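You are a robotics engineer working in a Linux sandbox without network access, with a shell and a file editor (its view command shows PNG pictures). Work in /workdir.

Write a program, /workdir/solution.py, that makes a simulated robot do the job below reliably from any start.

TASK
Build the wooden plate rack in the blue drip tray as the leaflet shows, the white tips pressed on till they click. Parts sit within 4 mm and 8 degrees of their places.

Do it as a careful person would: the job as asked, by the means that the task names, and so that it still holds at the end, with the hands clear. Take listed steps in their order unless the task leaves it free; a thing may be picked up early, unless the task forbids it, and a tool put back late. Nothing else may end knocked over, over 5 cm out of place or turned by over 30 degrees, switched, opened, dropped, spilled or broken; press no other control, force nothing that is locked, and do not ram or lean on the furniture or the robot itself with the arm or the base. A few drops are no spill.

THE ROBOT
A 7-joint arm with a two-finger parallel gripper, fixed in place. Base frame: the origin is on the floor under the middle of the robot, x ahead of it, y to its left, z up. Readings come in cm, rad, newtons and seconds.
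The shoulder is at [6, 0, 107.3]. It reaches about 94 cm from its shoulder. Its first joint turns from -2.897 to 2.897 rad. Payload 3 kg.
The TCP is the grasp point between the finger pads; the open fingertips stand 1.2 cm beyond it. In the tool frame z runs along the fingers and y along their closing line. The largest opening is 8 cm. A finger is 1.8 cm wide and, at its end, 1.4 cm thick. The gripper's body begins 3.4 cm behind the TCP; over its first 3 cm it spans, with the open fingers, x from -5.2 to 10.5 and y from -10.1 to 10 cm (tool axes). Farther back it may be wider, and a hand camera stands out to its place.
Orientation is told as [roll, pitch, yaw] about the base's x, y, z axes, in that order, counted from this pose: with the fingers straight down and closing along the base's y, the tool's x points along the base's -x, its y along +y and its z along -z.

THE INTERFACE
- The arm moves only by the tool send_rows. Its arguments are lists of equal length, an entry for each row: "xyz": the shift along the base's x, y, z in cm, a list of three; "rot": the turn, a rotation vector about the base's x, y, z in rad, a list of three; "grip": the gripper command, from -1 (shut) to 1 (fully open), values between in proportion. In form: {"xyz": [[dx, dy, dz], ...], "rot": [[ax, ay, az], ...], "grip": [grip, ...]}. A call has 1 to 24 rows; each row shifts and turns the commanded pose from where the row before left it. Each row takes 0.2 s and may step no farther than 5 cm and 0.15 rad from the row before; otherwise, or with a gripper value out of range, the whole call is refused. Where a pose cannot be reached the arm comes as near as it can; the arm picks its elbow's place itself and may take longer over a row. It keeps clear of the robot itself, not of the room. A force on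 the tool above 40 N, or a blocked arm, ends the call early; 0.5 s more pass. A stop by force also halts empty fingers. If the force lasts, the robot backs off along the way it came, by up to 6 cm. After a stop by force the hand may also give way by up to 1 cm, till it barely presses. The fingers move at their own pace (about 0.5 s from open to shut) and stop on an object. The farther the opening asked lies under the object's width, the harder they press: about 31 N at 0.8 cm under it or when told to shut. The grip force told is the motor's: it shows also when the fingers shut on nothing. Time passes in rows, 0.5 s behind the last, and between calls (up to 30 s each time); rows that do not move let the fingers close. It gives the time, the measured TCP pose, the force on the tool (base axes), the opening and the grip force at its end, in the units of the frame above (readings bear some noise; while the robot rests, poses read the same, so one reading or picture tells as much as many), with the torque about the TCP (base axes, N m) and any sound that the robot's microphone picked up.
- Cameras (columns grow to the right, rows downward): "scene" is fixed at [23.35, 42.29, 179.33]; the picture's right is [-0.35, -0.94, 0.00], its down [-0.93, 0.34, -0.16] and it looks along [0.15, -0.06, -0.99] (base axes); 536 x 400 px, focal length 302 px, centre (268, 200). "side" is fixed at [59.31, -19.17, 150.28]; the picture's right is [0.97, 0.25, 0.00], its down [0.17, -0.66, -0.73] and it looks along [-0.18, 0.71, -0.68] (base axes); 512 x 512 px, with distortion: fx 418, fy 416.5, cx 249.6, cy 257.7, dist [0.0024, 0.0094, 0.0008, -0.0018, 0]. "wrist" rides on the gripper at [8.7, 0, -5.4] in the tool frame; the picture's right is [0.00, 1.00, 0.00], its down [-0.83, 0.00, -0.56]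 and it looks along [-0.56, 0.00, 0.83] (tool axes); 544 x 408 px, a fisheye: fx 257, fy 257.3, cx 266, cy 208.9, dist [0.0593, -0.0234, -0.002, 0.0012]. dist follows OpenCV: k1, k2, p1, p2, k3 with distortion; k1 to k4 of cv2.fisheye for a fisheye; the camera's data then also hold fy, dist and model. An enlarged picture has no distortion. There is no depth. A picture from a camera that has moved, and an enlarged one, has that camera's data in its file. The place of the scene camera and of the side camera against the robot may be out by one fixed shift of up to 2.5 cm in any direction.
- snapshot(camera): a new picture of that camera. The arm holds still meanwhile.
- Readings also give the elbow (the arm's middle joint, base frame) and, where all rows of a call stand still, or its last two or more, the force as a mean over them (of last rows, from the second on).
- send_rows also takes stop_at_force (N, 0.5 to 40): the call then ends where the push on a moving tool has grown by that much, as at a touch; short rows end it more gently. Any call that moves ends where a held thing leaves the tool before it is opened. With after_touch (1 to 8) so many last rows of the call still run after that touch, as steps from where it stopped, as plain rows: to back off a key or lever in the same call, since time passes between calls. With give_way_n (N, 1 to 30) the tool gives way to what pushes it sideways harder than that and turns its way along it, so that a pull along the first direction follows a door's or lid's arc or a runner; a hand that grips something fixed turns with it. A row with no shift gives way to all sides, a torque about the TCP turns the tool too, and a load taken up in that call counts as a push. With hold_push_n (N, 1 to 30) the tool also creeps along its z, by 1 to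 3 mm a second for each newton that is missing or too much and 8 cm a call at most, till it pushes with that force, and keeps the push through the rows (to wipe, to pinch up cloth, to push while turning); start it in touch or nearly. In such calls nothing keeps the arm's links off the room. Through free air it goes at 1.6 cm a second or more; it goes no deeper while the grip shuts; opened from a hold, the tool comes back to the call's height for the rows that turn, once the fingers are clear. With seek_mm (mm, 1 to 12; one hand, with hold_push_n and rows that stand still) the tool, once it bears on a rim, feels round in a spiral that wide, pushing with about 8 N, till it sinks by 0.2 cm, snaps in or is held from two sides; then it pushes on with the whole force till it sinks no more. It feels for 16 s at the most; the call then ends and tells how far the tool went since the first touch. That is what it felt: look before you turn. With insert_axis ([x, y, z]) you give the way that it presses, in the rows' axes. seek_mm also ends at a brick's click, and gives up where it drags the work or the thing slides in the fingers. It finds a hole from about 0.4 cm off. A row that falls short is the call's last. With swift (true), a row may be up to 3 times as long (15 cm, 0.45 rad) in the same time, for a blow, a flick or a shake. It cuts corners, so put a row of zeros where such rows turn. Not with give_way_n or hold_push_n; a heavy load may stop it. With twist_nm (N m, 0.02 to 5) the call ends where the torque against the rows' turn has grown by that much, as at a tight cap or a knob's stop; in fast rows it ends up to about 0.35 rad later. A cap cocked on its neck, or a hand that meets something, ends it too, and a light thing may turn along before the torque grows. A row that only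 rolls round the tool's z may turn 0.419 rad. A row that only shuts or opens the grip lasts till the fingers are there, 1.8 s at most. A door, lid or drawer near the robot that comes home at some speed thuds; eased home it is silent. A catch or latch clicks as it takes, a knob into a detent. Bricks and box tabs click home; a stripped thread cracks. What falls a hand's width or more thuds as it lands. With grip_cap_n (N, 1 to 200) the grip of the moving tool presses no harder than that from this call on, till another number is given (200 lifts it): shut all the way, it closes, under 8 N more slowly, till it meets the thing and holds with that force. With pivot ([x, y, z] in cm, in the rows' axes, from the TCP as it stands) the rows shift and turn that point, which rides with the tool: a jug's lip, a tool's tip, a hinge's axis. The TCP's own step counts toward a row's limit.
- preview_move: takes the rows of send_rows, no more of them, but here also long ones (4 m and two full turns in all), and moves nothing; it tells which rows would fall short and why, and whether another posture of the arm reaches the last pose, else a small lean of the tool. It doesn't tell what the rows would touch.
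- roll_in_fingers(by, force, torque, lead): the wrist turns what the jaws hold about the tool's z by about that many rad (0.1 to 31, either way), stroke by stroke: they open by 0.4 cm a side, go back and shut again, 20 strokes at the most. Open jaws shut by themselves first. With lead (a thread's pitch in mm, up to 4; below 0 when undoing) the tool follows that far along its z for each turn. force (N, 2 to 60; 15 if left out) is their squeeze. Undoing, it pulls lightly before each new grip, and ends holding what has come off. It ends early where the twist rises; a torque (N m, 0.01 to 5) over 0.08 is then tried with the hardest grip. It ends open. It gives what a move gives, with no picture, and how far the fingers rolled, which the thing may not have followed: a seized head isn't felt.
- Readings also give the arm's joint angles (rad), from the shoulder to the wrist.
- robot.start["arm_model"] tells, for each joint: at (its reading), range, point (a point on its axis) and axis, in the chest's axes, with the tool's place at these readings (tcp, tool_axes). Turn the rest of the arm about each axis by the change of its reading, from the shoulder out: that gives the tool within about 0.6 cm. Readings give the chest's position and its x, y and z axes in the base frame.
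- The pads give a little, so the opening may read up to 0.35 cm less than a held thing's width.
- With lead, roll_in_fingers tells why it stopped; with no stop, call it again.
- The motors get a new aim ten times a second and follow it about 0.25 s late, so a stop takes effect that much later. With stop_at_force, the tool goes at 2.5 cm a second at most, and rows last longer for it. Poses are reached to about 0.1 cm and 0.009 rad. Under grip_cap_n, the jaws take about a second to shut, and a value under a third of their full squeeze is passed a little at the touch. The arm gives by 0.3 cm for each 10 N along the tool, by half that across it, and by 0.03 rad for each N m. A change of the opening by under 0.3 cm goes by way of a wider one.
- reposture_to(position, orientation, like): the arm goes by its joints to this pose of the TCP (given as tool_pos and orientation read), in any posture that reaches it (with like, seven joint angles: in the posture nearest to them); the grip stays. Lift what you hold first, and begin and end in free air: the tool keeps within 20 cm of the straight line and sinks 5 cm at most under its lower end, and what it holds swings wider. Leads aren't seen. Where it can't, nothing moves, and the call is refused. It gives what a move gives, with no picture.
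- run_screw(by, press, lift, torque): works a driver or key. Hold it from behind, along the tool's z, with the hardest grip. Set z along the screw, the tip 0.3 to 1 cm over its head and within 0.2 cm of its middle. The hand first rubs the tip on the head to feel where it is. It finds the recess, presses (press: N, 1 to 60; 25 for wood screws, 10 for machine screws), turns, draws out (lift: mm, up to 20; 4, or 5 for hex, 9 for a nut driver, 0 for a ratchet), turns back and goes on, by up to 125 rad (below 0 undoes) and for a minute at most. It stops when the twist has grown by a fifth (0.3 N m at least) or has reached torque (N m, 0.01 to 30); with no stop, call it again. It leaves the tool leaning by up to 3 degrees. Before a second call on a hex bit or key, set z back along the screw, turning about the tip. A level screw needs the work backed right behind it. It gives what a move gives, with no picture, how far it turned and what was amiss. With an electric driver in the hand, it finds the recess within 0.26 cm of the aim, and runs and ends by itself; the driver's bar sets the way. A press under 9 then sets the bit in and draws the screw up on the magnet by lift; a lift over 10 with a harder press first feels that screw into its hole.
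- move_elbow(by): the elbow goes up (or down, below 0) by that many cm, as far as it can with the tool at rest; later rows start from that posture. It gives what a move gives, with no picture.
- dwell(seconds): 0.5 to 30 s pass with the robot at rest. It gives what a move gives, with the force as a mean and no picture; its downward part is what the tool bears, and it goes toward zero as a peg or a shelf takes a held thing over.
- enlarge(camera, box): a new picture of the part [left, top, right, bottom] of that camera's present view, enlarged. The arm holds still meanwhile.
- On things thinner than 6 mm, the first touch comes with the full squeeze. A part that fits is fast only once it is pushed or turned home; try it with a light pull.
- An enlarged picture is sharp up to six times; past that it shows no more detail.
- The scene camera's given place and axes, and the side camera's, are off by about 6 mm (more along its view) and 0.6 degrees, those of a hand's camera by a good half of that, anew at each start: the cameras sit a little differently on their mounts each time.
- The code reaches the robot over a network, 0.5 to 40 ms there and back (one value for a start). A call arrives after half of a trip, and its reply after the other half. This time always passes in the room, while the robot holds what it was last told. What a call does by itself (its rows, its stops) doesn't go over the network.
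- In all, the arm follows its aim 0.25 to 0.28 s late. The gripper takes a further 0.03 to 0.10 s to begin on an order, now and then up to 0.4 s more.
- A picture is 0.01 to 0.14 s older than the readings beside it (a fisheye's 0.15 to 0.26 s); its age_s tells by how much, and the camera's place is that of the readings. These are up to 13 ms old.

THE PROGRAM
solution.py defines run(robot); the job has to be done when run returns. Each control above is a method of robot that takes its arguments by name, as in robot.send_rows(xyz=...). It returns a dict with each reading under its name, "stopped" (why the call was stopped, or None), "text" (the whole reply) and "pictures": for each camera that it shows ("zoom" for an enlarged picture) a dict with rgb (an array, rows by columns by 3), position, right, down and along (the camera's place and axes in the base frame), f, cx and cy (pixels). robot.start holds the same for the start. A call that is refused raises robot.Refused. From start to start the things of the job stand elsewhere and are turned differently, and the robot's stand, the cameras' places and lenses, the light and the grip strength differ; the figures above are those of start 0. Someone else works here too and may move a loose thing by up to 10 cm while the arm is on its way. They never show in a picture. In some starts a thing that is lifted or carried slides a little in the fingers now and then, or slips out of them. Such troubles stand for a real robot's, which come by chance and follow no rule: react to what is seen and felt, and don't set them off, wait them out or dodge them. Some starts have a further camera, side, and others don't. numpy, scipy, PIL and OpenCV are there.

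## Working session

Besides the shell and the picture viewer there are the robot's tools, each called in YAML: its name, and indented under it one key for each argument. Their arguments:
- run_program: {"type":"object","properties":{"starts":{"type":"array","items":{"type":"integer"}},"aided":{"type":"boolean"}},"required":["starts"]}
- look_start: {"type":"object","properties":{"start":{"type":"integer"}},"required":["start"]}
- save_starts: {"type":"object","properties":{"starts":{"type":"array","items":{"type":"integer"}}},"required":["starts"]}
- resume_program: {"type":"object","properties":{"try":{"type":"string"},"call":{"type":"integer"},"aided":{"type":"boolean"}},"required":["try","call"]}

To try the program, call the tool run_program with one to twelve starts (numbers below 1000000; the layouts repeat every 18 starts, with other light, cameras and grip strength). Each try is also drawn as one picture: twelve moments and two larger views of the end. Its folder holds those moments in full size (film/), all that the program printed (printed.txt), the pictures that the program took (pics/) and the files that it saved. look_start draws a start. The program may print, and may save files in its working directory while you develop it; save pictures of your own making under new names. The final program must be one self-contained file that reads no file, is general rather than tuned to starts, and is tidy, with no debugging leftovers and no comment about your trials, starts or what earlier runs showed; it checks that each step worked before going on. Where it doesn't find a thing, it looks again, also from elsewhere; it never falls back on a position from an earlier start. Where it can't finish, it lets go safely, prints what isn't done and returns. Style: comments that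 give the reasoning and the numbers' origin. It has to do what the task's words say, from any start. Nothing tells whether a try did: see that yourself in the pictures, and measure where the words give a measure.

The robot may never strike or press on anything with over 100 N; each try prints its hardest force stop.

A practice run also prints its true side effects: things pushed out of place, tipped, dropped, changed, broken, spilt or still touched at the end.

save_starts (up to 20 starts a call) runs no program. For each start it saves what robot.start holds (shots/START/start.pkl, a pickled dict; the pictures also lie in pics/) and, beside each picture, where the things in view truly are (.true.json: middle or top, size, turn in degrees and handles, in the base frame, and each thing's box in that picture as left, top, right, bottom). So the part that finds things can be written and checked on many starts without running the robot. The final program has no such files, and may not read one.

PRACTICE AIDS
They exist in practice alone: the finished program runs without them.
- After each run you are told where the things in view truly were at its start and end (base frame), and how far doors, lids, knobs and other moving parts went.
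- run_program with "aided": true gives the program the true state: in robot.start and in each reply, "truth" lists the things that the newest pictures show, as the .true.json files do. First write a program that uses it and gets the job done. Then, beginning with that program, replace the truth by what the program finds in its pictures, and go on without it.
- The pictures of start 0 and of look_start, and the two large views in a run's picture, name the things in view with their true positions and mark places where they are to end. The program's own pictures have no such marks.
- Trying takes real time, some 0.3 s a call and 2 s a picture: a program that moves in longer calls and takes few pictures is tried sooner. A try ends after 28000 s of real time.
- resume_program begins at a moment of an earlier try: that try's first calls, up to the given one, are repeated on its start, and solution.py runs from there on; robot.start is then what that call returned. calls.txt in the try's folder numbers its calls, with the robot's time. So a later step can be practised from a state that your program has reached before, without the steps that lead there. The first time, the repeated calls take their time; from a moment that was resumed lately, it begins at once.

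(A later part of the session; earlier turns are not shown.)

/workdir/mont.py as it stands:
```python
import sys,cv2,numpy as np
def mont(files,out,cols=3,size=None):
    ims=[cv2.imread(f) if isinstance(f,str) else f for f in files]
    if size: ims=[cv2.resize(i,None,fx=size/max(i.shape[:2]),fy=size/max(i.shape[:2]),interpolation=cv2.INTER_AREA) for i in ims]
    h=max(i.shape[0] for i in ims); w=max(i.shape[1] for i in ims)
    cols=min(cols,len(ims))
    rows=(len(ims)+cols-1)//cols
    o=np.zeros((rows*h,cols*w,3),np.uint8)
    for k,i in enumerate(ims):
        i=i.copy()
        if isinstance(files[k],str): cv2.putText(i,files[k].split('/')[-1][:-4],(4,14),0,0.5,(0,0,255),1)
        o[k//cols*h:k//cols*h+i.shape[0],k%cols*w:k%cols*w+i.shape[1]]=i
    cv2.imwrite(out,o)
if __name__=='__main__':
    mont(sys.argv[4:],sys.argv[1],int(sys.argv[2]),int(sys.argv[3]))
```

run_program:
  starts: [37,39,46,48,49,50,51,52,53,60,61,63]

```text
start 37: the program ran to its end; ended at 804 s after 435 calls; force stops 0; side effects: none; picture: runs/019_start37/film.png
truly, at the start (base frame, cm): blue drip tray middle [46.1, 55.4, 74.8], turned -49.0 degrees; rack foot middle [32.5, 71.9, 76.0], turned 134.0 degrees; rack rail middle [19.8, 49.7, 75.0], turned 136.0 degrees; pale dowel middle [10.8, 75.0, 78.8], turned -58.0 degrees; pale dowel middle [13.5, 70.8, 78.8], turned -58.0 degrees; pale dowel middle [15.1, 77.7, 78.8], turned -58.0 degrees; pale dowel middle [17.7, 73.5, 78.8], turned -58.0 degrees; pale dowel middle [19.3, 80.4, 78.8], turned -58.0 degrees; dark peg middle [22.0, 76.2, 80.5], turned -58.0 degrees; rack foot middle [68.5, 40.3, 76.0], turned -38.0 degrees; rack rail middle [29.3, 48.6, 75.0], turned -41.0 degrees; pale dowel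 middle [47.7, 27.8, 78.8], turned -46.0 degrees; pale dowel middle [51.2, 24.2, 78.8], turned -46.0 degrees; pale dowel middle [51.3, 31.3, 78.8], turned -46.0 degrees; pale dowel middle [54.8, 27.7, 78.8], turned -46.0 degrees; pale dowel middle [54.9, 34.8, 78.8], turned -46.0 degrees
truly, at the end (base frame, cm): blue drip tray middle [46.1, 55.4, 74.8], turned -49.0 degrees; rack foot middle [38.0, 64.9, 76.4], turned -49.0 degrees; rack rail middle [51.9, 60.4, 77.8], turned 131.0 degrees; pale dowel middle [43.6, 59.3, 81.3], turned -49.0 degrees; pale dowel middle [46.0, 67.1, 81.3], turned -79.0 degrees; pale dowel middle [49.5, 52.5, 81.3], turned -108.0 degrees; pale dowel middle [40.6, 62.6, 81.3], turned 176.0 degrees; pale dowel middle [52.5, 49.1, 81.3], turned -94.0 degrees; dark peg middle [33.0, 60.6, 80.8], turned -64.0 degrees; rack foot middle [54.4, 46.1, 76.4], turned -49.0 degrees; rack rail middle [46.6, 55.9, 77.8], turned -49.0 degrees; pale dowel middle [52.0, 60.4, 81.3], turned 12.0 degrees; pale dowel middle [57.9, 53.6, 81.3], turned -4.0 degrees; pale dowel middle [54.9, 57.0, 81.3], turned -109.0 degrees; pale dowel middle [46.6, 55.9, 81.3], turned 176.0 degrees; pale dowel middle [49.0, 63.8, 81.3], turned -78.0 degrees
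missing []
done 19 real 1463 cpu 107

start 39: the program ran to its end; ended at 924 s after 488 calls; force stops 0; side effects: none; picture: runs/019_start39/film.png
truly, at the start (base frame, cm): blue drip tray middle [53.4, 47.0, 74.8], turned -44.0 degrees; rack foot middle [38.6, 71.5, 76.0], turned -165.0 degrees; rack rail middle [35.8, 33.7, 75.0], turned -39.0 degrees; pale dowel middle [23.7, 57.4, 78.8], turned -29.0 degrees; pale dowel middle [28.1, 55.0, 78.8], turned -29.0 degrees; pale dowel middle [26.1, 61.7, 78.8], turned -29.0 degrees; pale dowel middle [30.5, 59.3, 78.8], turned -29.0 degrees; pale dowel middle [28.6, 66.1, 78.8], turned -29.0 degrees; dark peg middle [32.9, 63.7, 80.5], turned -29.0 degrees; rack foot middle [58.0, 24.6, 76.0], turned -52.0 degrees; rack rail middle [43.0, 36.8, 75.0], turned -44.0 degrees; pale dowel middle [59.9, 12.8, 78.8], turned -42.0 degrees; pale dowel middle [63.6, 9.4, 78.8], turned -42.0 degrees; pale dowel middle [63.2, 16.5, 78.8], turned -42.0 degrees; pale dowel middle [66.9, 13.1, 78.8], turned -42.0 degrees; pale dowel middle [66.5, 20.2, 78.8], turned -42.0 degrees
truly, at the end (base frame, cm): blue drip tray middle [53.4, 47.0, 74.8], turned -44.0 degrees; rack foot middle [44.5, 55.9, 76.4], turned -45.0 degrees; rack rail middle [58.7, 52.4, 77.8], turned -44.0 degrees; pale dowel middle [55.5, 55.5, 81.3], turned -29.0 degrees; pale dowel middle [52.2, 58.7, 81.3], turned -75.0 degrees; pale dowel middle [47.4, 53.8, 81.3], turned -121.0 degrees; pale dowel middle [50.6, 50.5, 81.3], turned -180.0 degrees; pale dowel middle [58.6, 52.4, 81.3], turned -134.0 degrees; dark peg middle [40.2, 51.1, 80.8], turned -30.0 degrees; rack foot middle [62.3, 38.3, 76.4], turned -45.0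 degrees; rack rail middle [53.8, 47.4, 77.8], turned -45.0 degrees; pale dowel middle [65.0, 46.1, 81.3], turned -47.0 degrees; pale dowel middle [56.9, 44.3, 81.3], turned -30.0 degrees; pale dowel middle [53.8, 47.4, 81.3], turned -165.0 degrees; pale dowel middle [60.1, 41.1, 81.3], turned 136.0 degrees; pale dowel middle [61.8, 49.3, 81.3], turned -135.0 degrees
Trouble: the foot has slipped out of the fingers.
missing []
done 19 real 1880 cpu 204

start 46: the program ran to its end; ended at 918 s after 495 calls; force stops 0; side effects: none; picture: runs/019_start46/film.png
truly, at the start (base frame, cm): blue drip tray middle [54.2, 56.4, 74.8], turned -51.0 degrees; rack foot middle [41.2, 73.2, 76.0], turned 146.0 degrees; rack rail middle [38.0, 38.8, 75.0], turned -42.0 degrees; pale dowel middle [21.8, 70.0, 78.8], turned -45.0 degrees; pale dowel middle [25.3, 66.4, 78.8], turned -45.0 degrees; pale dowel middle [25.4, 73.5, 78.8], turned -45.0 degrees; pale dowel middle [28.9, 69.9, 78.8], turned -45.0 degrees; pale dowel middle [28.9, 77.0, 78.8], turned -45.0 degrees; dark peg middle [32.4, 73.4, 80.5], turned -45.0 degrees; rack foot middle [83.9, 41.7, 76.0], turned 37.0 degrees; rack rail middle [40.7, 45.1, 75.0], turned -48.0 degrees; pale dowel middle [57.2, 20.9, 78.8], turned -50.0 degrees; pale dowel middle [60.4, 17.1, 78.8], turned -50.0 degrees; pale dowel middle [61.1, 24.1, 78.8], turned -50.0 degrees; pale dowel middle [64.3, 20.3, 78.8], turned -50.0 degrees; pale dowel middle [64.9, 27.3, 78.8], turned -50.0 degrees
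truly, at the end (base frame, cm): blue drip tray middle [52.2, 54.7, 74.8], turned -50.0 degrees; rack foot middle [44.2, 64.3, 76.4], turned -50.0 degrees; rack rail middle [58.0, 59.4, 77.8], turned -50.0 degrees; pale dowel middle [55.1, 62.9, 81.3], turned -50.0 degrees; pale dowel middle [52.2, 66.3, 81.3], turned -65.0 degrees; pale dowel middle [49.7, 58.4, 81.3], turned -111.0 degrees; pale dowel middle [46.8, 61.8, 81.3], turned 175.0 degrees; pale dowel middle [58.4, 48.0, 81.3], turned -80.0 degrees; dark peg middle [39.2, 60.1, 80.8], turned -65.0 degrees; rack foot middle [60.2, 45.0, 76.4], turned -50.0 degrees; rack rail middle [52.6, 54.9, 77.8], turned -50.0 degrees; pale dowel middle [57.9, 59.4, 81.3], turned 25.0 degrees; pale dowel middle [52.6, 54.9, 81.3], turned 10.0 degrees; pale dowel middle [63.7, 52.5, 81.3], turned -111.0 degrees; pale dowel middle [55.5, 51.4, 81.3], turned 175.0 degrees; pale dowel middle [60.8, 55.9, 81.3], turned -81.0 degrees
missing []
done 19 real 1730 cpu 131

start 48: the program ran to its end; ended at 858 s after 467 calls; force stops 0; side effects: none; picture: runs/019_start48/film.png
truly, at the start (base frame, cm): blue drip tray middle [54.9, 54.6, 74.8], turned -45.0 degrees; rack foot middle [40.2, 78.1, 76.0], turned -176.0 degrees; rack rail middle [43.5, 35.9, 75.0], turned -43.0 degrees; pale dowel middle [19.5, 65.5, 78.8], turned -44.0 degrees; pale dowel middle [23.1, 62.0, 78.8], turned -44.0 degrees; pale dowel middle [23.0, 69.1, 78.8], turned -44.0 degrees; pale dowel middle [26.6, 65.6, 78.8], turned -44.0 degrees; pale dowel middle [26.4, 72.7, 78.8], turned -44.0 degrees; dark peg middle [30.0, 69.3, 80.5], turned -44.0 degrees; rack foot middle [71.5, 43.1, 76.0], turned -45.0 degrees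; rack rail middle [43.6, 43.1, 75.0], turned -45.0 degrees; pale dowel middle [70.4, 22.0, 78.8], turned -14.0 degrees; pale dowel middle [75.3, 20.9, 78.8], turned -14.0 degrees; pale dowel middle [71.6, 26.9, 78.8], turned -14.0 degrees; pale dowel middle [76.4, 25.7, 78.8], turned -14.0 degrees; pale dowel middle [72.7, 31.8, 78.8], turned -14.0 degrees
truly, at the end (base frame, cm): blue drip tray middle [53.2, 53.0, 74.8], turned -45.0 degrees; rack foot middle [62.0, 44.2, 76.4], turned -45.0 degrees; rack rail middle [58.4, 58.3, 77.8], turned 135.0 degrees; pale dowel middle [52.0, 64.7, 81.3], turned -45.0 degrees; pale dowel middle [58.3, 58.3, 81.3], turned -45.0 degrees; pale dowel middle [47.2, 59.6, 81.3], turned -120.0 degrees; pale dowel middle [50.3, 56.5, 81.3], turned 180.0 degrees; pale dowel middle [55.2, 61.5, 81.3], turned -75.0 degrees; dark peg middle [39.8, 57.3, 80.8], turned -60.0 degrees; rack foot middle [44.3, 61.9, 76.4], turned -45.0 degrees; rack rail middle [53.5, 53.3, 77.8], turned -45.0 degrees; pale dowel middle [61.5, 55.1, 81.3], turned 45.0 degrees; pale dowel middle [53.5, 53.3, 81.3], turned 44.0 degrees; pale dowel middle [56.7, 50.1, 81.3], turned 30.0 degrees; pale dowel middle [59.8, 46.9, 81.3], turned 75.0 degrees; pale dowel middle [64.7, 52.0, 81.3], turned -105.0 degrees
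missing []
done 19 real 1516 cpu 117

start 49: the program ran to its end; ended at 814 s after 452 calls; force stops 0; side effects: none; picture: runs/019_start49/film.png
truly, at the start (base frame, cm): blue drip tray middle [53.5, 46.0, 74.8], turned -45.0 degrees; rack foot middle [39.1, 62.7, 76.0], turned -43.0 degrees; rack rail middle [26.4, 43.1, 75.0], turned 137.0 degrees; pale dowel middle [19.8, 57.6, 78.8], turned -38.0 degrees; pale dowel middle [23.7, 54.5, 78.8], turned -38.0 degrees; pale dowel middle [22.9, 61.6, 78.8], turned -38.0 degrees; pale dowel middle [26.8, 58.4, 78.8], turned -38.0 degrees; pale dowel middle [26.0, 65.5, 78.8], turned -38.0 degrees; dark peg middle [30.0, 62.4, 80.5], turned -38.0 degrees; rack foot middle [70.3, 32.9, 76.0], turned -35.0 degrees; rack rail middle [40.1, 39.0, 75.0], turned -45.0 degrees; pale dowel middle [70.0, 22.2, 78.8], turned -39.0 degrees; pale dowel middle [73.9, 19.1, 78.8], turned -39.0 degrees; pale dowel middle [73.2, 26.1, 78.8], turned -39.0 degrees; pale dowel middle [77.1, 22.9, 78.8], turned -39.0 degrees; pale dowel middle [76.4, 30.0, 78.8], turned -39.0 degrees
truly, at the end (base frame, cm): blue drip tray middle [53.5, 46.0, 74.8], turned -45.0 degrees; rack foot middle [44.5, 54.9, 76.4], turned -44.0 degrees; rack rail middle [58.7, 51.5, 77.8], turned -45.0 degrees; pale dowel middle [52.3, 57.8, 81.3], turned -45.0 degrees; pale dowel middle [58.7, 51.5, 81.3], turned -105.0 degrees; pale dowel middle [53.7, 46.4, 81.3], turned -164.0 degrees; pale dowel middle [50.6, 49.6, 81.3], turned 180.0 degrees; pale dowel middle [55.5, 54.6, 81.3], turned -75.0 degrees; dark peg middle [40.0, 50.2, 80.8], turned -44.0 degrees; rack foot middle [62.3, 37.3, 76.4], turned -45.0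 degrees; rack rail middle [53.8, 46.4, 77.8], turned 135.0 degrees; pale dowel middle [65.1, 45.2, 81.3], turned -14.0 degrees; pale dowel middle [60.1, 40.1, 81.3], turned -30.0 degrees; pale dowel middle [57.0, 43.2, 81.3], turned -165.0 degrees; pale dowel middle [47.3, 52.7, 81.3], turned -165.0 degrees; pale dowel middle [61.9, 48.3, 81.3], turned -134.0 degrees
missing []
done 19 real 1483 cpu 109

start 50: the program ran to its end; ended at 825 s after 461 calls; force stops 0; side effects: none; picture: runs/019_start50/film.png
truly, at the start (base frame, cm): blue drip tray middle [48.5, 52.9, 74.8], turned -42.0 degrees; rack foot middle [35.6, 67.2, 76.0], turned 130.0 degrees; rack rail middle [31.0, 39.4, 75.0], turned -43.0 degrees; pale dowel middle [16.0, 62.9, 78.8], turned -45.0 degrees; pale dowel middle [19.5, 59.4, 78.8], turned -45.0 degrees; pale dowel middle [19.5, 66.5, 78.8], turned -45.0 degrees; pale dowel middle [23.1, 62.9, 78.8], turned -45.0 degrees; pale dowel middle [23.1, 70.0, 78.8], turned -45.0 degrees; dark peg middle [26.6, 66.5, 80.5], turned -45.0 degrees; rack foot middle [70.5, 46.3, 76.0], turned -39.0 degrees; rack rail middle [37.9, 40.5, 75.0], turned -45.0 degrees; pale dowel middle [59.6, 23.6, 78.8], turned -67.0 degrees; pale dowel middle [61.6, 19.0, 78.8], turned -67.0 degrees; pale dowel middle [64.2, 25.6, 78.8], turned -67.0 degrees; pale dowel middle [66.1, 21.0, 78.8], turned -67.0 degrees; pale dowel middle [68.7, 27.5, 78.8], turned -67.0 degrees
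truly, at the end (base frame, cm): blue drip tray middle [48.5, 52.9, 74.8], turned -42.0 degrees; rack foot middle [39.1, 61.3, 76.4], turned -42.0 degrees; rack rail middle [53.4, 58.4, 77.8], turned -42.0 degrees; pale dowel middle [52.0, 50.2, 81.3], turned -102.0 degrees; pale dowel middle [46.7, 64.4, 81.3], turned -57.0 degrees; pale dowel middle [48.7, 53.3, 81.3], turned -102.0 degrees; pale dowel middle [45.3, 56.3, 81.3], turned -177.0 degrees; pale dowel middle [50.0, 61.4, 81.3], turned -72.0 degrees; dark peg middle [34.9, 56.4, 80.8], turned -57.0 degrees; rack foot middle [57.7, 44.5, 76.4], turned -42.0 degrees; rack rail middle [48.7, 53.3, 77.8], turned -42.0 degrees; pale dowel middle [53.4, 58.4, 81.3], turned -42.0 degrees; pale dowel middle [55.4, 47.2, 81.3], turned -43.0 degrees; pale dowel middle [60.1, 52.4, 81.3], turned -162.0 degrees; pale dowel middle [42.0, 59.3, 81.3], turned -177.0 degrees; pale dowel middle [56.8, 55.4, 81.3], turned -132.0 degrees
missing []
done 19 real 1532 cpu 114

start 51: the program ran to its end; ended at 835 s after 464 calls; force stops 0; side effects: none; picture: runs/019_start51/film.png
truly, at the start (base frame, cm): blue drip tray middle [44.8, 52.2, 74.8], turned -48.0 degrees; rack foot middle [22.6, 60.1, 76.0], turned -38.0 degrees; rack rail middle [36.3, 28.3, 75.0], turned -43.0 degrees; pale dowel middle [11.1, 67.2, 78.8], turned -54.0 degrees; pale dowel middle [14.0, 63.1, 78.8], turned -54.0 degrees; pale dowel middle [15.1, 70.1, 78.8], turned -54.0 degrees; pale dowel middle [18.1, 66.1, 78.8], turned -54.0 degrees; pale dowel middle [19.2, 73.1, 78.8], turned -54.0 degrees; dark peg middle [22.1, 69.0, 80.5], turned -54.0 degrees; rack foot middle [58.2, 37.5, 76.0], turned -40.0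 degrees; rack rail middle [32.3, 39.9, 75.0], turned -41.0 degrees; pale dowel middle [55.7, 26.6, 78.8], turned -61.0 degrees; pale dowel middle [58.2, 22.2, 78.8], turned -61.0 degrees; pale dowel middle [60.1, 29.0, 78.8], turned -61.0 degrees; pale dowel middle [62.5, 24.6, 78.8], turned -61.0 degrees; pale dowel middle [64.5, 31.4, 78.8], turned -61.0 degrees
truly, at the end (base frame, cm): blue drip tray middle [44.8, 52.2, 74.8], turned -48.0 degrees; rack foot middle [36.5, 61.4, 76.4], turned -47.0 degrees; rack rail middle [50.4, 57.3, 77.8], turned 132.0 degrees; pale dowel middle [42.2, 55.8, 81.3], turned -48.0 degrees; pale dowel middle [47.4, 60.6, 81.3], turned -62.0 degrees; pale dowel middle [51.2, 45.9, 81.3], turned -108.0 degrees; pale dowel middle [39.1, 59.2, 81.3], turned 176.0 degrees; pale dowel middle [44.4, 63.9, 81.3], turned -78.0 degrees; dark peg middle [31.7, 57.0, 80.8], turned -64.0 degrees; rack foot middle [53.3, 42.9, 76.4], turned -47.0 degrees; rack rail middle [45.2, 52.5, 77.8], turned -48.0 degrees; pale dowel middle [56.5, 50.7, 81.3], turned -18.0 degrees; pale dowel middle [45.2, 52.5, 81.3], turned -18.0 degrees; pale dowel middle [50.4, 57.3, 81.3], turned -108.0 degrees; pale dowel middle [48.2, 49.2, 81.3], turned 178.0 degrees; pale dowel middle [53.5, 53.9, 81.3], turned -78.0 degrees
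missing []
done 19 real 1535 cpu 116

start 52: the program ran to its end; ended at 1045 s after 218 calls; force stops 0; side effects: none; picture: runs/019_start52/film.png
truly, at the start (base frame, cm): blue drip tray middle [56.7, 53.3, 74.8], turned -47.0 degrees; rack foot middle [41.4, 70.7, 76.0], turned -50.0 degrees; rack rail middle [35.0, 44.1, 75.0], turned 136.0 degrees; pale dowel middle [16.3, 61.8, 78.8], turned -47.0 degrees; pale dowel middle [19.7, 58.1, 78.8], turned -47.0 degrees; pale dowel middle [20.0, 65.2, 78.8], turned -47.0 degrees; pale dowel middle [23.4, 61.5, 78.8], turned -47.0 degrees; pale dowel middle [23.6, 68.6, 78.8], turned -47.0 degrees; dark peg middle [27.0, 64.9, 80.5], turned -47.0 degrees; rack foot middle [60.9, 19.2, 76.0], turned 61.0 degrees; rack rail middle [40.0, 45.7, 75.0], turned -47.0 degrees; pale dowel middle [62.8, 27.9, 78.8], turned -40.0 degrees; pale dowel middle [66.6, 24.7, 78.8], turned -40.0 degrees; pale dowel middle [66.0, 31.7, 78.8], turned -40.0 degrees; pale dowel middle [69.8, 28.5, 78.8], turned -40.0 degrees; pale dowel middle [69.2, 35.6, 78.8], turned -40.0 degrees
truly, at the end (base frame, cm): blue drip tray middle [56.7, 53.3, 74.8], turned -47.0 degrees; rack foot middle [48.3, 62.5, 76.4], turned -47.0 degrees; rack rail middle [35.0, 44.1, 75.0], turned 136.0 degrees; pale dowel middle [16.3, 61.8, 78.8], turned -47.0 degrees; pale dowel middle [19.7, 58.1, 78.8], turned -47.0 degrees; pale dowel middle [20.0, 65.2, 78.8], turned -47.0 degrees; pale dowel middle [23.4, 61.5, 78.8], turned -47.0 degrees; pale dowel middle [23.6, 68.6, 78.8], turned -47.0 degrees; dark peg middle [27.0, 64.9, 80.5], turned -47.0 degrees; rack foot middle [58.3, 16.2, 75.0], turned -125.0 degrees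; rack rail middle [40.0, 45.7, 75.0], turned -47.0 degrees; pale dowel middle [62.8, 27.9, 78.8], turned -40.0 degrees; pale dowel middle [66.6, 24.7, 78.8], turned -40.0 degrees; pale dowel middle [66.0, 31.7, 78.8], turned -40.0 degrees; pale dowel middle [69.8, 28.5, 78.8], turned -40.0 degrees; pale dowel middle [69.2, 35.6, 78.8], turned -40.0 degrees
Trouble: the foot has slipped out of the fingers.
The lost foot is not to be seen.
Trouble: no foot is left in sight.
The lost foot is not to be seen.
Trouble: no foot is left in sight.
The lost foot is not to be seen.
Trouble: no foot is left in sight.
The lost foot is not to be seen.
Trouble: no foot is left in sight.
The lost foot is not to be seen.
Trouble: no foot is left in sight.
missing ['right foot', 'front rail', 'back rail', 'dowel 1 of the back rail', 'dowel 2 of the back rail', 'dowel 3 of the back rail', 'dowel 4 of the back rail', 'dowel 5 of the back rail', 'dowel 1 of the front rail', 'dowel 2 of the front rail', 'dowel 3 of the front rail', 'dowel 4 of the front rail', 'dowel 5 of the front rail', 'left peg', 'right peg', 'left tip', 'right tip', 'cup']
done 1 real 2841 cpu 1574

start 53: the program ran to its end; ended at 842 s after 461 calls; force stops 0; side effects: none; picture: runs/019_start53/film.png
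truly, at the start (base frame, cm): blue drip tray middle [57.5, 46.7, 74.8], turned -51.0 degrees; rack foot middle [44.0, 62.1, 76.0], turned -42.0 degrees; rack rail middle [37.0, 33.8, 75.0], turned -41.0 degrees; pale dowel middle [29.7, 64.2, 78.8], turned -49.0 degrees; pale dowel middle [33.0, 60.4, 78.8], turned -49.0 degrees; pale dowel middle [33.5, 67.5, 78.8], turned -49.0 degrees; pale dowel middle [36.8, 63.7, 78.8], turned -49.0 degrees; pale dowel middle [37.3, 70.7, 78.8], turned -49.0 degrees; dark peg middle [40.6, 66.9, 80.5], turned -49.0 degrees; rack foot middle [72.0, 30.9, 76.0], turned -45.0 degrees; rack rail middle [48.1, 31.4, 75.0], turned -47.0 degrees; pale dowel middle [63.5, 15.0, 78.8], turned -52.0 degrees; pale dowel middle [66.5, 11.1, 78.8], turned -52.0 degrees; pale dowel middle [67.4, 18.1, 78.8], turned -52.0 degrees; pale dowel middle [70.5, 14.1, 78.8], turned -52.0 degrees; pale dowel middle [71.4, 21.1, 78.8], turned -52.0 degrees
truly, at the end (base frame, cm): blue drip tray middle [57.5, 46.7, 74.8], turned -51.0 degrees; rack foot middle [65.5, 37.1, 76.4], turned -51.0 degrees; rack rail middle [63.4, 51.5, 77.8], turned -51.0 degrees; pale dowel middle [60.5, 54.9, 81.3], turned -110.0 degrees; pale dowel middle [57.7, 58.4, 81.3], turned -80.0 degrees; pale dowel middle [57.9, 47.1, 81.3], turned -110.0 degrees; pale dowel middle [60.8, 43.6, 81.3], turned 130.0 degrees; pale dowel middle [55.1, 50.6, 81.3], turned -96.0 degrees; dark peg middle [44.6, 52.2, 80.8], turned -51.0 degrees; rack foot middle [49.6, 56.3, 76.4], turned -51.0 degrees; rack rail middle [58.0, 47.1, 77.8], turned 130.0 degrees; pale dowel middle [63.4, 51.4, 81.3], turned 9.0 degrees; pale dowel middle [63.7, 40.2, 81.3], turned -21.0 degrees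; pale dowel middle [69.1, 44.5, 81.3], turned -171.0 degrees; pale dowel middle [52.2, 54.0, 81.3], turned -170.0 degrees; pale dowel middle [66.2, 48.0, 81.3], turned -141.0 degrees
Trouble: the tip is no longer where it was.
missing []
done 19 real 1502 cpu 115

start 60: the program ran to its end; ended at 836 s after 314 calls; force stops 0; side effects: none; picture: runs/019_start60/film.png
truly, at the start (base frame, cm): blue drip tray middle [55.2, 64.3, 74.8], turned -47.0 degrees; rack foot middle [37.9, 83.2, 76.0], turned -179.0 degrees; rack rail middle [40.0, 47.5, 75.0], turned -47.0 degrees; pale dowel middle [20.9, 66.5, 78.8], turned -37.0 degrees; pale dowel middle [24.9, 63.5, 78.8], turned -37.0 degrees; pale dowel middle [23.9, 70.5, 78.8], turned -37.0 degrees; pale dowel middle [27.9, 67.5, 78.8], turned -37.0 degrees; pale dowel middle [26.9, 74.5, 78.8], turned -37.0 degrees; dark peg middle [30.9, 71.4, 80.5], turned -37.0 degrees; rack foot middle [66.8, 47.7, 76.0], turned -45.0 degrees; rack rail middle [47.9, 47.1, 75.0], turned -41.0 degrees; pale dowel middle [58.1, 30.2, 78.8], turned -63.0 degrees; pale dowel middle [60.4, 25.7, 78.8], turned -63.0 degrees; pale dowel middle [62.5, 32.4, 78.8], turned -63.0 degrees; pale dowel middle [64.8, 28.0, 78.8], turned -63.0 degrees; pale dowel middle [67.0, 34.7, 78.8], turned -63.0 degrees
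truly, at the end (base frame, cm): blue drip tray middle [40.4, 49.9, 76.1], turned -44.0 degrees; rack foot middle [49.6, 41.4, 77.6], turned -45.0 degrees; rack rail middle [45.5, 34.7, 75.1], turned 135.0 degrees; pale dowel middle [20.9, 66.5, 78.8], turned -37.0 degrees; pale dowel middle [24.9, 63.5, 78.8], turned -37.0 degrees; pale dowel middle [23.9, 70.5, 78.8], turned -37.0 degrees; pale dowel middle [27.9, 67.5, 78.8], turned -37.0 degrees; pale dowel middle [26.9, 74.5, 78.8], turned -37.0 degrees; dark peg middle [30.9, 71.4, 80.5], turned -37.0 degrees; rack foot middle [31.7, 58.8, 77.6], turned -44.0 degrees; rack rail middle [41.2, 50.6, 79.0], turned -44.0 degrees; pale dowel middle [58.1, 30.2, 78.8], turned -63.0 degrees; pale dowel middle [60.4, 25.7, 78.8], turned -63.0 degrees; pale dowel middle [62.5, 32.4, 78.8], turned -63.0 degrees; pale dowel middle [64.8, 28.0, 78.8], turned -63.0 degrees; pale dowel middle [67.0, 34.7, 78.8], turned -63.0 degrees
Trouble: the tray is not to be seen.
Trouble: the hand touched something over the rail.
Trouble: the hand touched something over the rail.
Trouble: the hand touched something over the rail.
Trouble: the hand touched something over the rail.
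Trouble: the hand touched something over the rail.
Trouble: the tray is not to be seen.
Trouble: the tray is not to be seen.
Trouble: the tray is not to be seen.
Trouble: the tray is not to be seen.
Trouble: the tray is not to be seen.
Trouble: the tray is not to be seen.
missing ['left foot', 'right foot', 'front rail', 'back rail', 'dowel 1 of the back rail', 'dowel 2 of the back rail', 'dowel 3 of the back rail', 'dowel 4 of the back rail', 'dowel 5 of the back rail', 'dowel 1 of the front rail', 'dowel 2 of the front rail', 'dowel 3 of the front rail', 'dowel 4 of the front rail', 'dowel 5 of the front rail', 'left peg', 'right peg', 'left tip', 'right tip', 'cup', "the tray's return"]
done 3 real 1431 cpu 269

start 61: the program ran to its end; ended at 1505 s after 787 calls; force stops 0; side effects: none; picture: runs/019_start61/film.png
truly, at the start (base frame, cm): blue drip tray middle [70.8, 10.8, 74.8], turned -95.0 degrees; rack foot middle [73.1, 31.3, 76.0], turned -90.0 degrees; rack rail middle [50.2, 16.0, 75.0], turned -92.0 degrees; pale dowel middle [58.1, 45.3, 78.8], turned -110.0 degrees; pale dowel middle [56.5, 40.6, 78.8], turned -110.0 degrees; pale dowel middle [62.9, 43.6, 78.8], turned -110.0 degrees; pale dowel middle [61.2, 38.9, 78.8], turned -110.0 degrees; pale dowel middle [67.6, 41.9, 78.8], turned -110.0 degrees; dark peg middle [65.9, 37.2, 80.5], turned -110.0 degrees; rack foot middle [57.1, -26.1, 76.0], turned -93.0 degrees; rack rail middle [55.3, 13.8, 75.0], turned -93.0 degrees; pale dowel middle [50.1, -14.7, 78.8], turned -96.0 degrees; pale dowel middle [49.6, -19.7, 78.8], turned -96.0 degrees; pale dowel middle [55.0, -15.3, 78.8], turned -96.0 degrees; pale dowel middle [54.5, -20.2, 78.8], turned -96.0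 degrees; pale dowel middle [60.0, -15.8, 78.8], turned -96.0 degrees
truly, at the end (base frame, cm): blue drip tray middle [70.8, 10.8, 74.8], turned -95.0 degrees; rack foot middle [71.7, 23.3, 76.4], turned -94.0 degrees; rack rail middle [78.2, 10.3, 77.8], turned -94.0 degrees; pale dowel middle [71.5, 15.2, 81.3], turned -155.0 degrees; pale dowel middle [78.9, 19.2, 81.3], turned -139.0 degrees; pale dowel middle [78.5, 14.8, 81.3], turned -155.0 degrees; pale dowel middle [71.8, 19.7, 81.3], turned 114.0 degrees; pale dowel middle [72.9, 47.2, 74.5], turned -150.0 degrees; dark peg middle [65.9, 37.3, 80.5], turned -110.0 degrees; rack foot middle [69.7, -1.6, 76.4], turned -94.0 degrees; rack rail middle [71.1, 10.7, 77.8], turned -95.0 degrees; pale dowel middle [77.9, 5.8, 81.3], turned -18.0 degrees; pale dowel middle [71.1, 10.7, 81.3], turned -50.0 degrees; pale dowel middle [77.5, 1.3, 81.3], turned -155.0 degrees; pale dowel middle [70.7, 6.3, 81.3], turned 130.0 degrees; pale dowel middle [78.2, 10.3, 81.3], turned -124.0 degrees
Trouble: the dowel has slipped out of the fingers.
The lost dowel is not to be seen.
The lost dowel is not to be seen.
The lost dowel is not to be seen.
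The lost dowel is not to be seen.
The lost dowel is not to be seen.
The lost dowel is not to be seen.
The lost dowel is not to be seen.
The lost dowel is not to be seen.
The lost dowel is not to be seen.
The lost dowel is not to be seen.
Trouble: no dowel is left in sight.
The lost dowel is not to be seen.
Trouble: no dowel is left in sight.
The lost dowel is not to be seen.
Trouble: no dowel is left in sight.
The lost dowel is not to be seen.
Trouble: no dowel is left in sight.
The lost dowel is not to be seen.
Trouble: no dowel is left in sight.
The lost dowel is not to be seen.
Trouble: no dowel is left in sight.
missing ['dowel 5 of the front rail', 'left peg', 'right peg', 'left tip', 'right tip', 'cup']
done 13 real 2375 cpu 155

start 63: the program ran to its end; ended at 846 s after 464 calls; force stops 0; side effects: none; picture: runs/019_start63/film.png
truly, at the start (base frame, cm): blue drip tray middle [53.2, 47.9, 74.8], turned -48.0 degrees; rack foot middle [42.2, 68.2, 76.0], turned -47.0 degrees; rack rail middle [23.7, 48.0, 75.0], turned -42.0 degrees; pale dowel middle [19.1, 59.9, 78.8], turned -41.0 degrees; pale dowel middle [22.9, 56.6, 78.8], turned -41.0 degrees; pale dowel middle [22.4, 63.7, 78.8], turned -41.0 degrees; pale dowel middle [26.2, 60.4, 78.8], turned -41.0 degrees; pale dowel middle [25.7, 67.4, 78.8], turned -41.0 degrees; dark peg middle [29.4, 64.1, 80.5], turned -41.0 degrees; rack foot middle [65.3, 31.8, 76.0], turned -45.0 degrees; rack rail middle [43.8, 35.9, 75.0], turned -41.0 degrees; pale dowel middle [61.1, 20.4, 78.8], turned -41.0 degrees; pale dowel middle [64.9, 17.1, 78.8], turned -41.0 degrees; pale dowel middle [64.4, 24.2, 78.8], turned -41.0 degrees; pale dowel middle [68.2, 20.8, 78.8], turned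 -41.0 degrees; pale dowel middle [67.7, 27.9, 78.8], turned -41.0 degrees
truly, at the end (base frame, cm): blue drip tray middle [53.2, 47.9, 74.8], turned -48.0 degrees; rack foot middle [44.8, 57.2, 76.4], turned -47.0 degrees; rack rail middle [58.7, 53.0, 77.8], turned -48.0 degrees; pale dowel middle [53.6, 48.2, 81.3], turned -108.0 degrees; pale dowel middle [52.7, 59.7, 81.3], turned -63.0 degrees; pale dowel middle [50.5, 51.5, 81.3], turned -108.0 degrees; pale dowel middle [47.5, 54.8, 81.3], turned -167.0 degrees; pale dowel middle [55.8, 56.3, 81.3], turned -77.0 degrees; dark peg middle [40.0, 52.7, 80.8], turned -48.0 degrees; rack foot middle [61.6, 38.7, 76.4], turned -47.0 degrees; rack rail middle [53.6, 48.2, 77.8], turned 132.0 degrees; pale dowel middle [58.7, 53.0, 81.3], turned 12.0 degrees; pale dowel middle [59.6, 41.6, 81.3], turned -18.0 degrees; pale dowel middle [64.8, 46.3, 81.3], turned -108.0 degrees; pale dowel middle [56.6, 44.9, 81.3], turned 118.0 degrees; pale dowel middle [61.7, 49.7, 81.3], turned -138.0 degrees
missing []
done 19 real 1559 cpu 114
```

```bash
cd /workdir; sed -n '/===== back rail/,/touched something/p' runs/019_start60/notes.txt | grep -v "scan\|near\|mouth\|host\|seat" | cut -c1-150 | head -50; grep -h "slid" runs/019_start{4,5,3}*/notes.txt | cut -c1-90
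```

```text
134 ===== back rail 322.40
134 shift (10.88 [-7.88 -7.68 0.000])
134 spot rail (36.55 3.28 1.89 36.08)
136 sight rail 0.84 274.00
136 pick rail [0.000 0.000 1.55] [0.000 0.000 0.000] 4.00 21.10 1.36
140 sight rail 0.78 224.00
144 grip 2.20 22.40 (-0.10 -0.10 -0.30) [0.025 0.033 -0.031]
154 down 4 [0.071 -0.024 0.011] (-0.20 -0.40 0.20) [-0.002 0.004 0.001]
159 sight ring 0.62 169.00
159 pick ring [0.000 0.000 1.78] [0.000 0.000 0.000] 8.00 6.50 2.98
163 sight ring 0.49 116.00
168 grip 6.59 22.00 (-3.00 -1.10 0.10) [-0.043 0.006 -0.041]
171    stopped: stopped in row 14: the held thing left the tool; the commanded pose is now the measured one 0.01 (41.68 51.25 76.54)
171 slid [-7.68 -7.69 0.73] [-7.88 -7.68 0.000] (0.20 -1.00 -0.10)
183 TROUBLE the tray is not to be seen
184 shift (0.46 [0.000 0.000 0.000])
186 sight rail 0.40 274.00
186 pick rail [0.000 0.000 1.55] [0.000 0.000 0.000] 4.00 26.91 -1.51
188 touch [0.12 0.082 -2.09] (-0.10 1.20 -0.10)
189 touch [0.095 0.075 -1.98] (0.50 0.80 -0.20)
189 TROUBLE the hand touched something over the rail
111 slid [-5.38 -4.52 0.28] [-5.40 -4.45 0.000] (2.40 1.80 -6.00)
254 slid [3.46 2.84 0.21] [3.47 2.91 0.000] (-3.30 -3.00 -6.20)
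101 slid [-3.61 -3.38 0.16] [-3.57 -3.50 0.000] (2.40 1.20 -5.20)
249 slid [1.80 1.76 0.29] [1.79 1.67 0.000] (-0.70 -1.40 -6.90)
```

```bash
cd /workdir; ls runs/019_start60/o01[5-8]*; python3 mont.py /tmp/m.png 3 500 runs/019_start60/o0159.jpg runs/019_start60/o0163.jpg runs/019_start60/o0175.jpg; sed -n '166,175p' runs/019_start60/calls.txt | tr '\n' ';'; grep -A6 "^168" runs/019_start60/notes.txt | cut -c1-150
```

```text
runs/019_start60/o0151.jpg
runs/019_start60/o0159.jpg
runs/019_start60/o0163.jpg
runs/019_start60/o0175.jpg
runs/019_start60/o0179.jpg
runs/019_start60/o0181.jpg
runs/019_start60/o0183.jpg
runs/019_start60/o0186.jpg
166 397.2 s send_rows;167 398.7 s send_rows;168 399.9 s send_rows;169 400.8 s send_rows;170 406.2 s send_rows;171 409.8 s send_rows;172 410.8 s send_rows;173 416.5 s send_rows;174 419.1 s send_rows;175 419.1 s snapshot;168 grip 6.59 22.00 (-3.00 -1.10 0.10) [-0.043 0.006 -0.041]
171    stopped: stopped in row 14: the held thing left the tool; the commanded pose is now the measured one 0.01 (41.68 51.25 76.54)
171 slid [-7.68 -7.69 0.73] [-7.88 -7.68 0.000] (0.20 -1.00 -0.10)
183 TROUBLE the tray is not to be seen
184 shift (0.46 [0.000 0.000 0.000])
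186 scan rail -14.01 -15.35
186 sight rail 0.40 274.00
```

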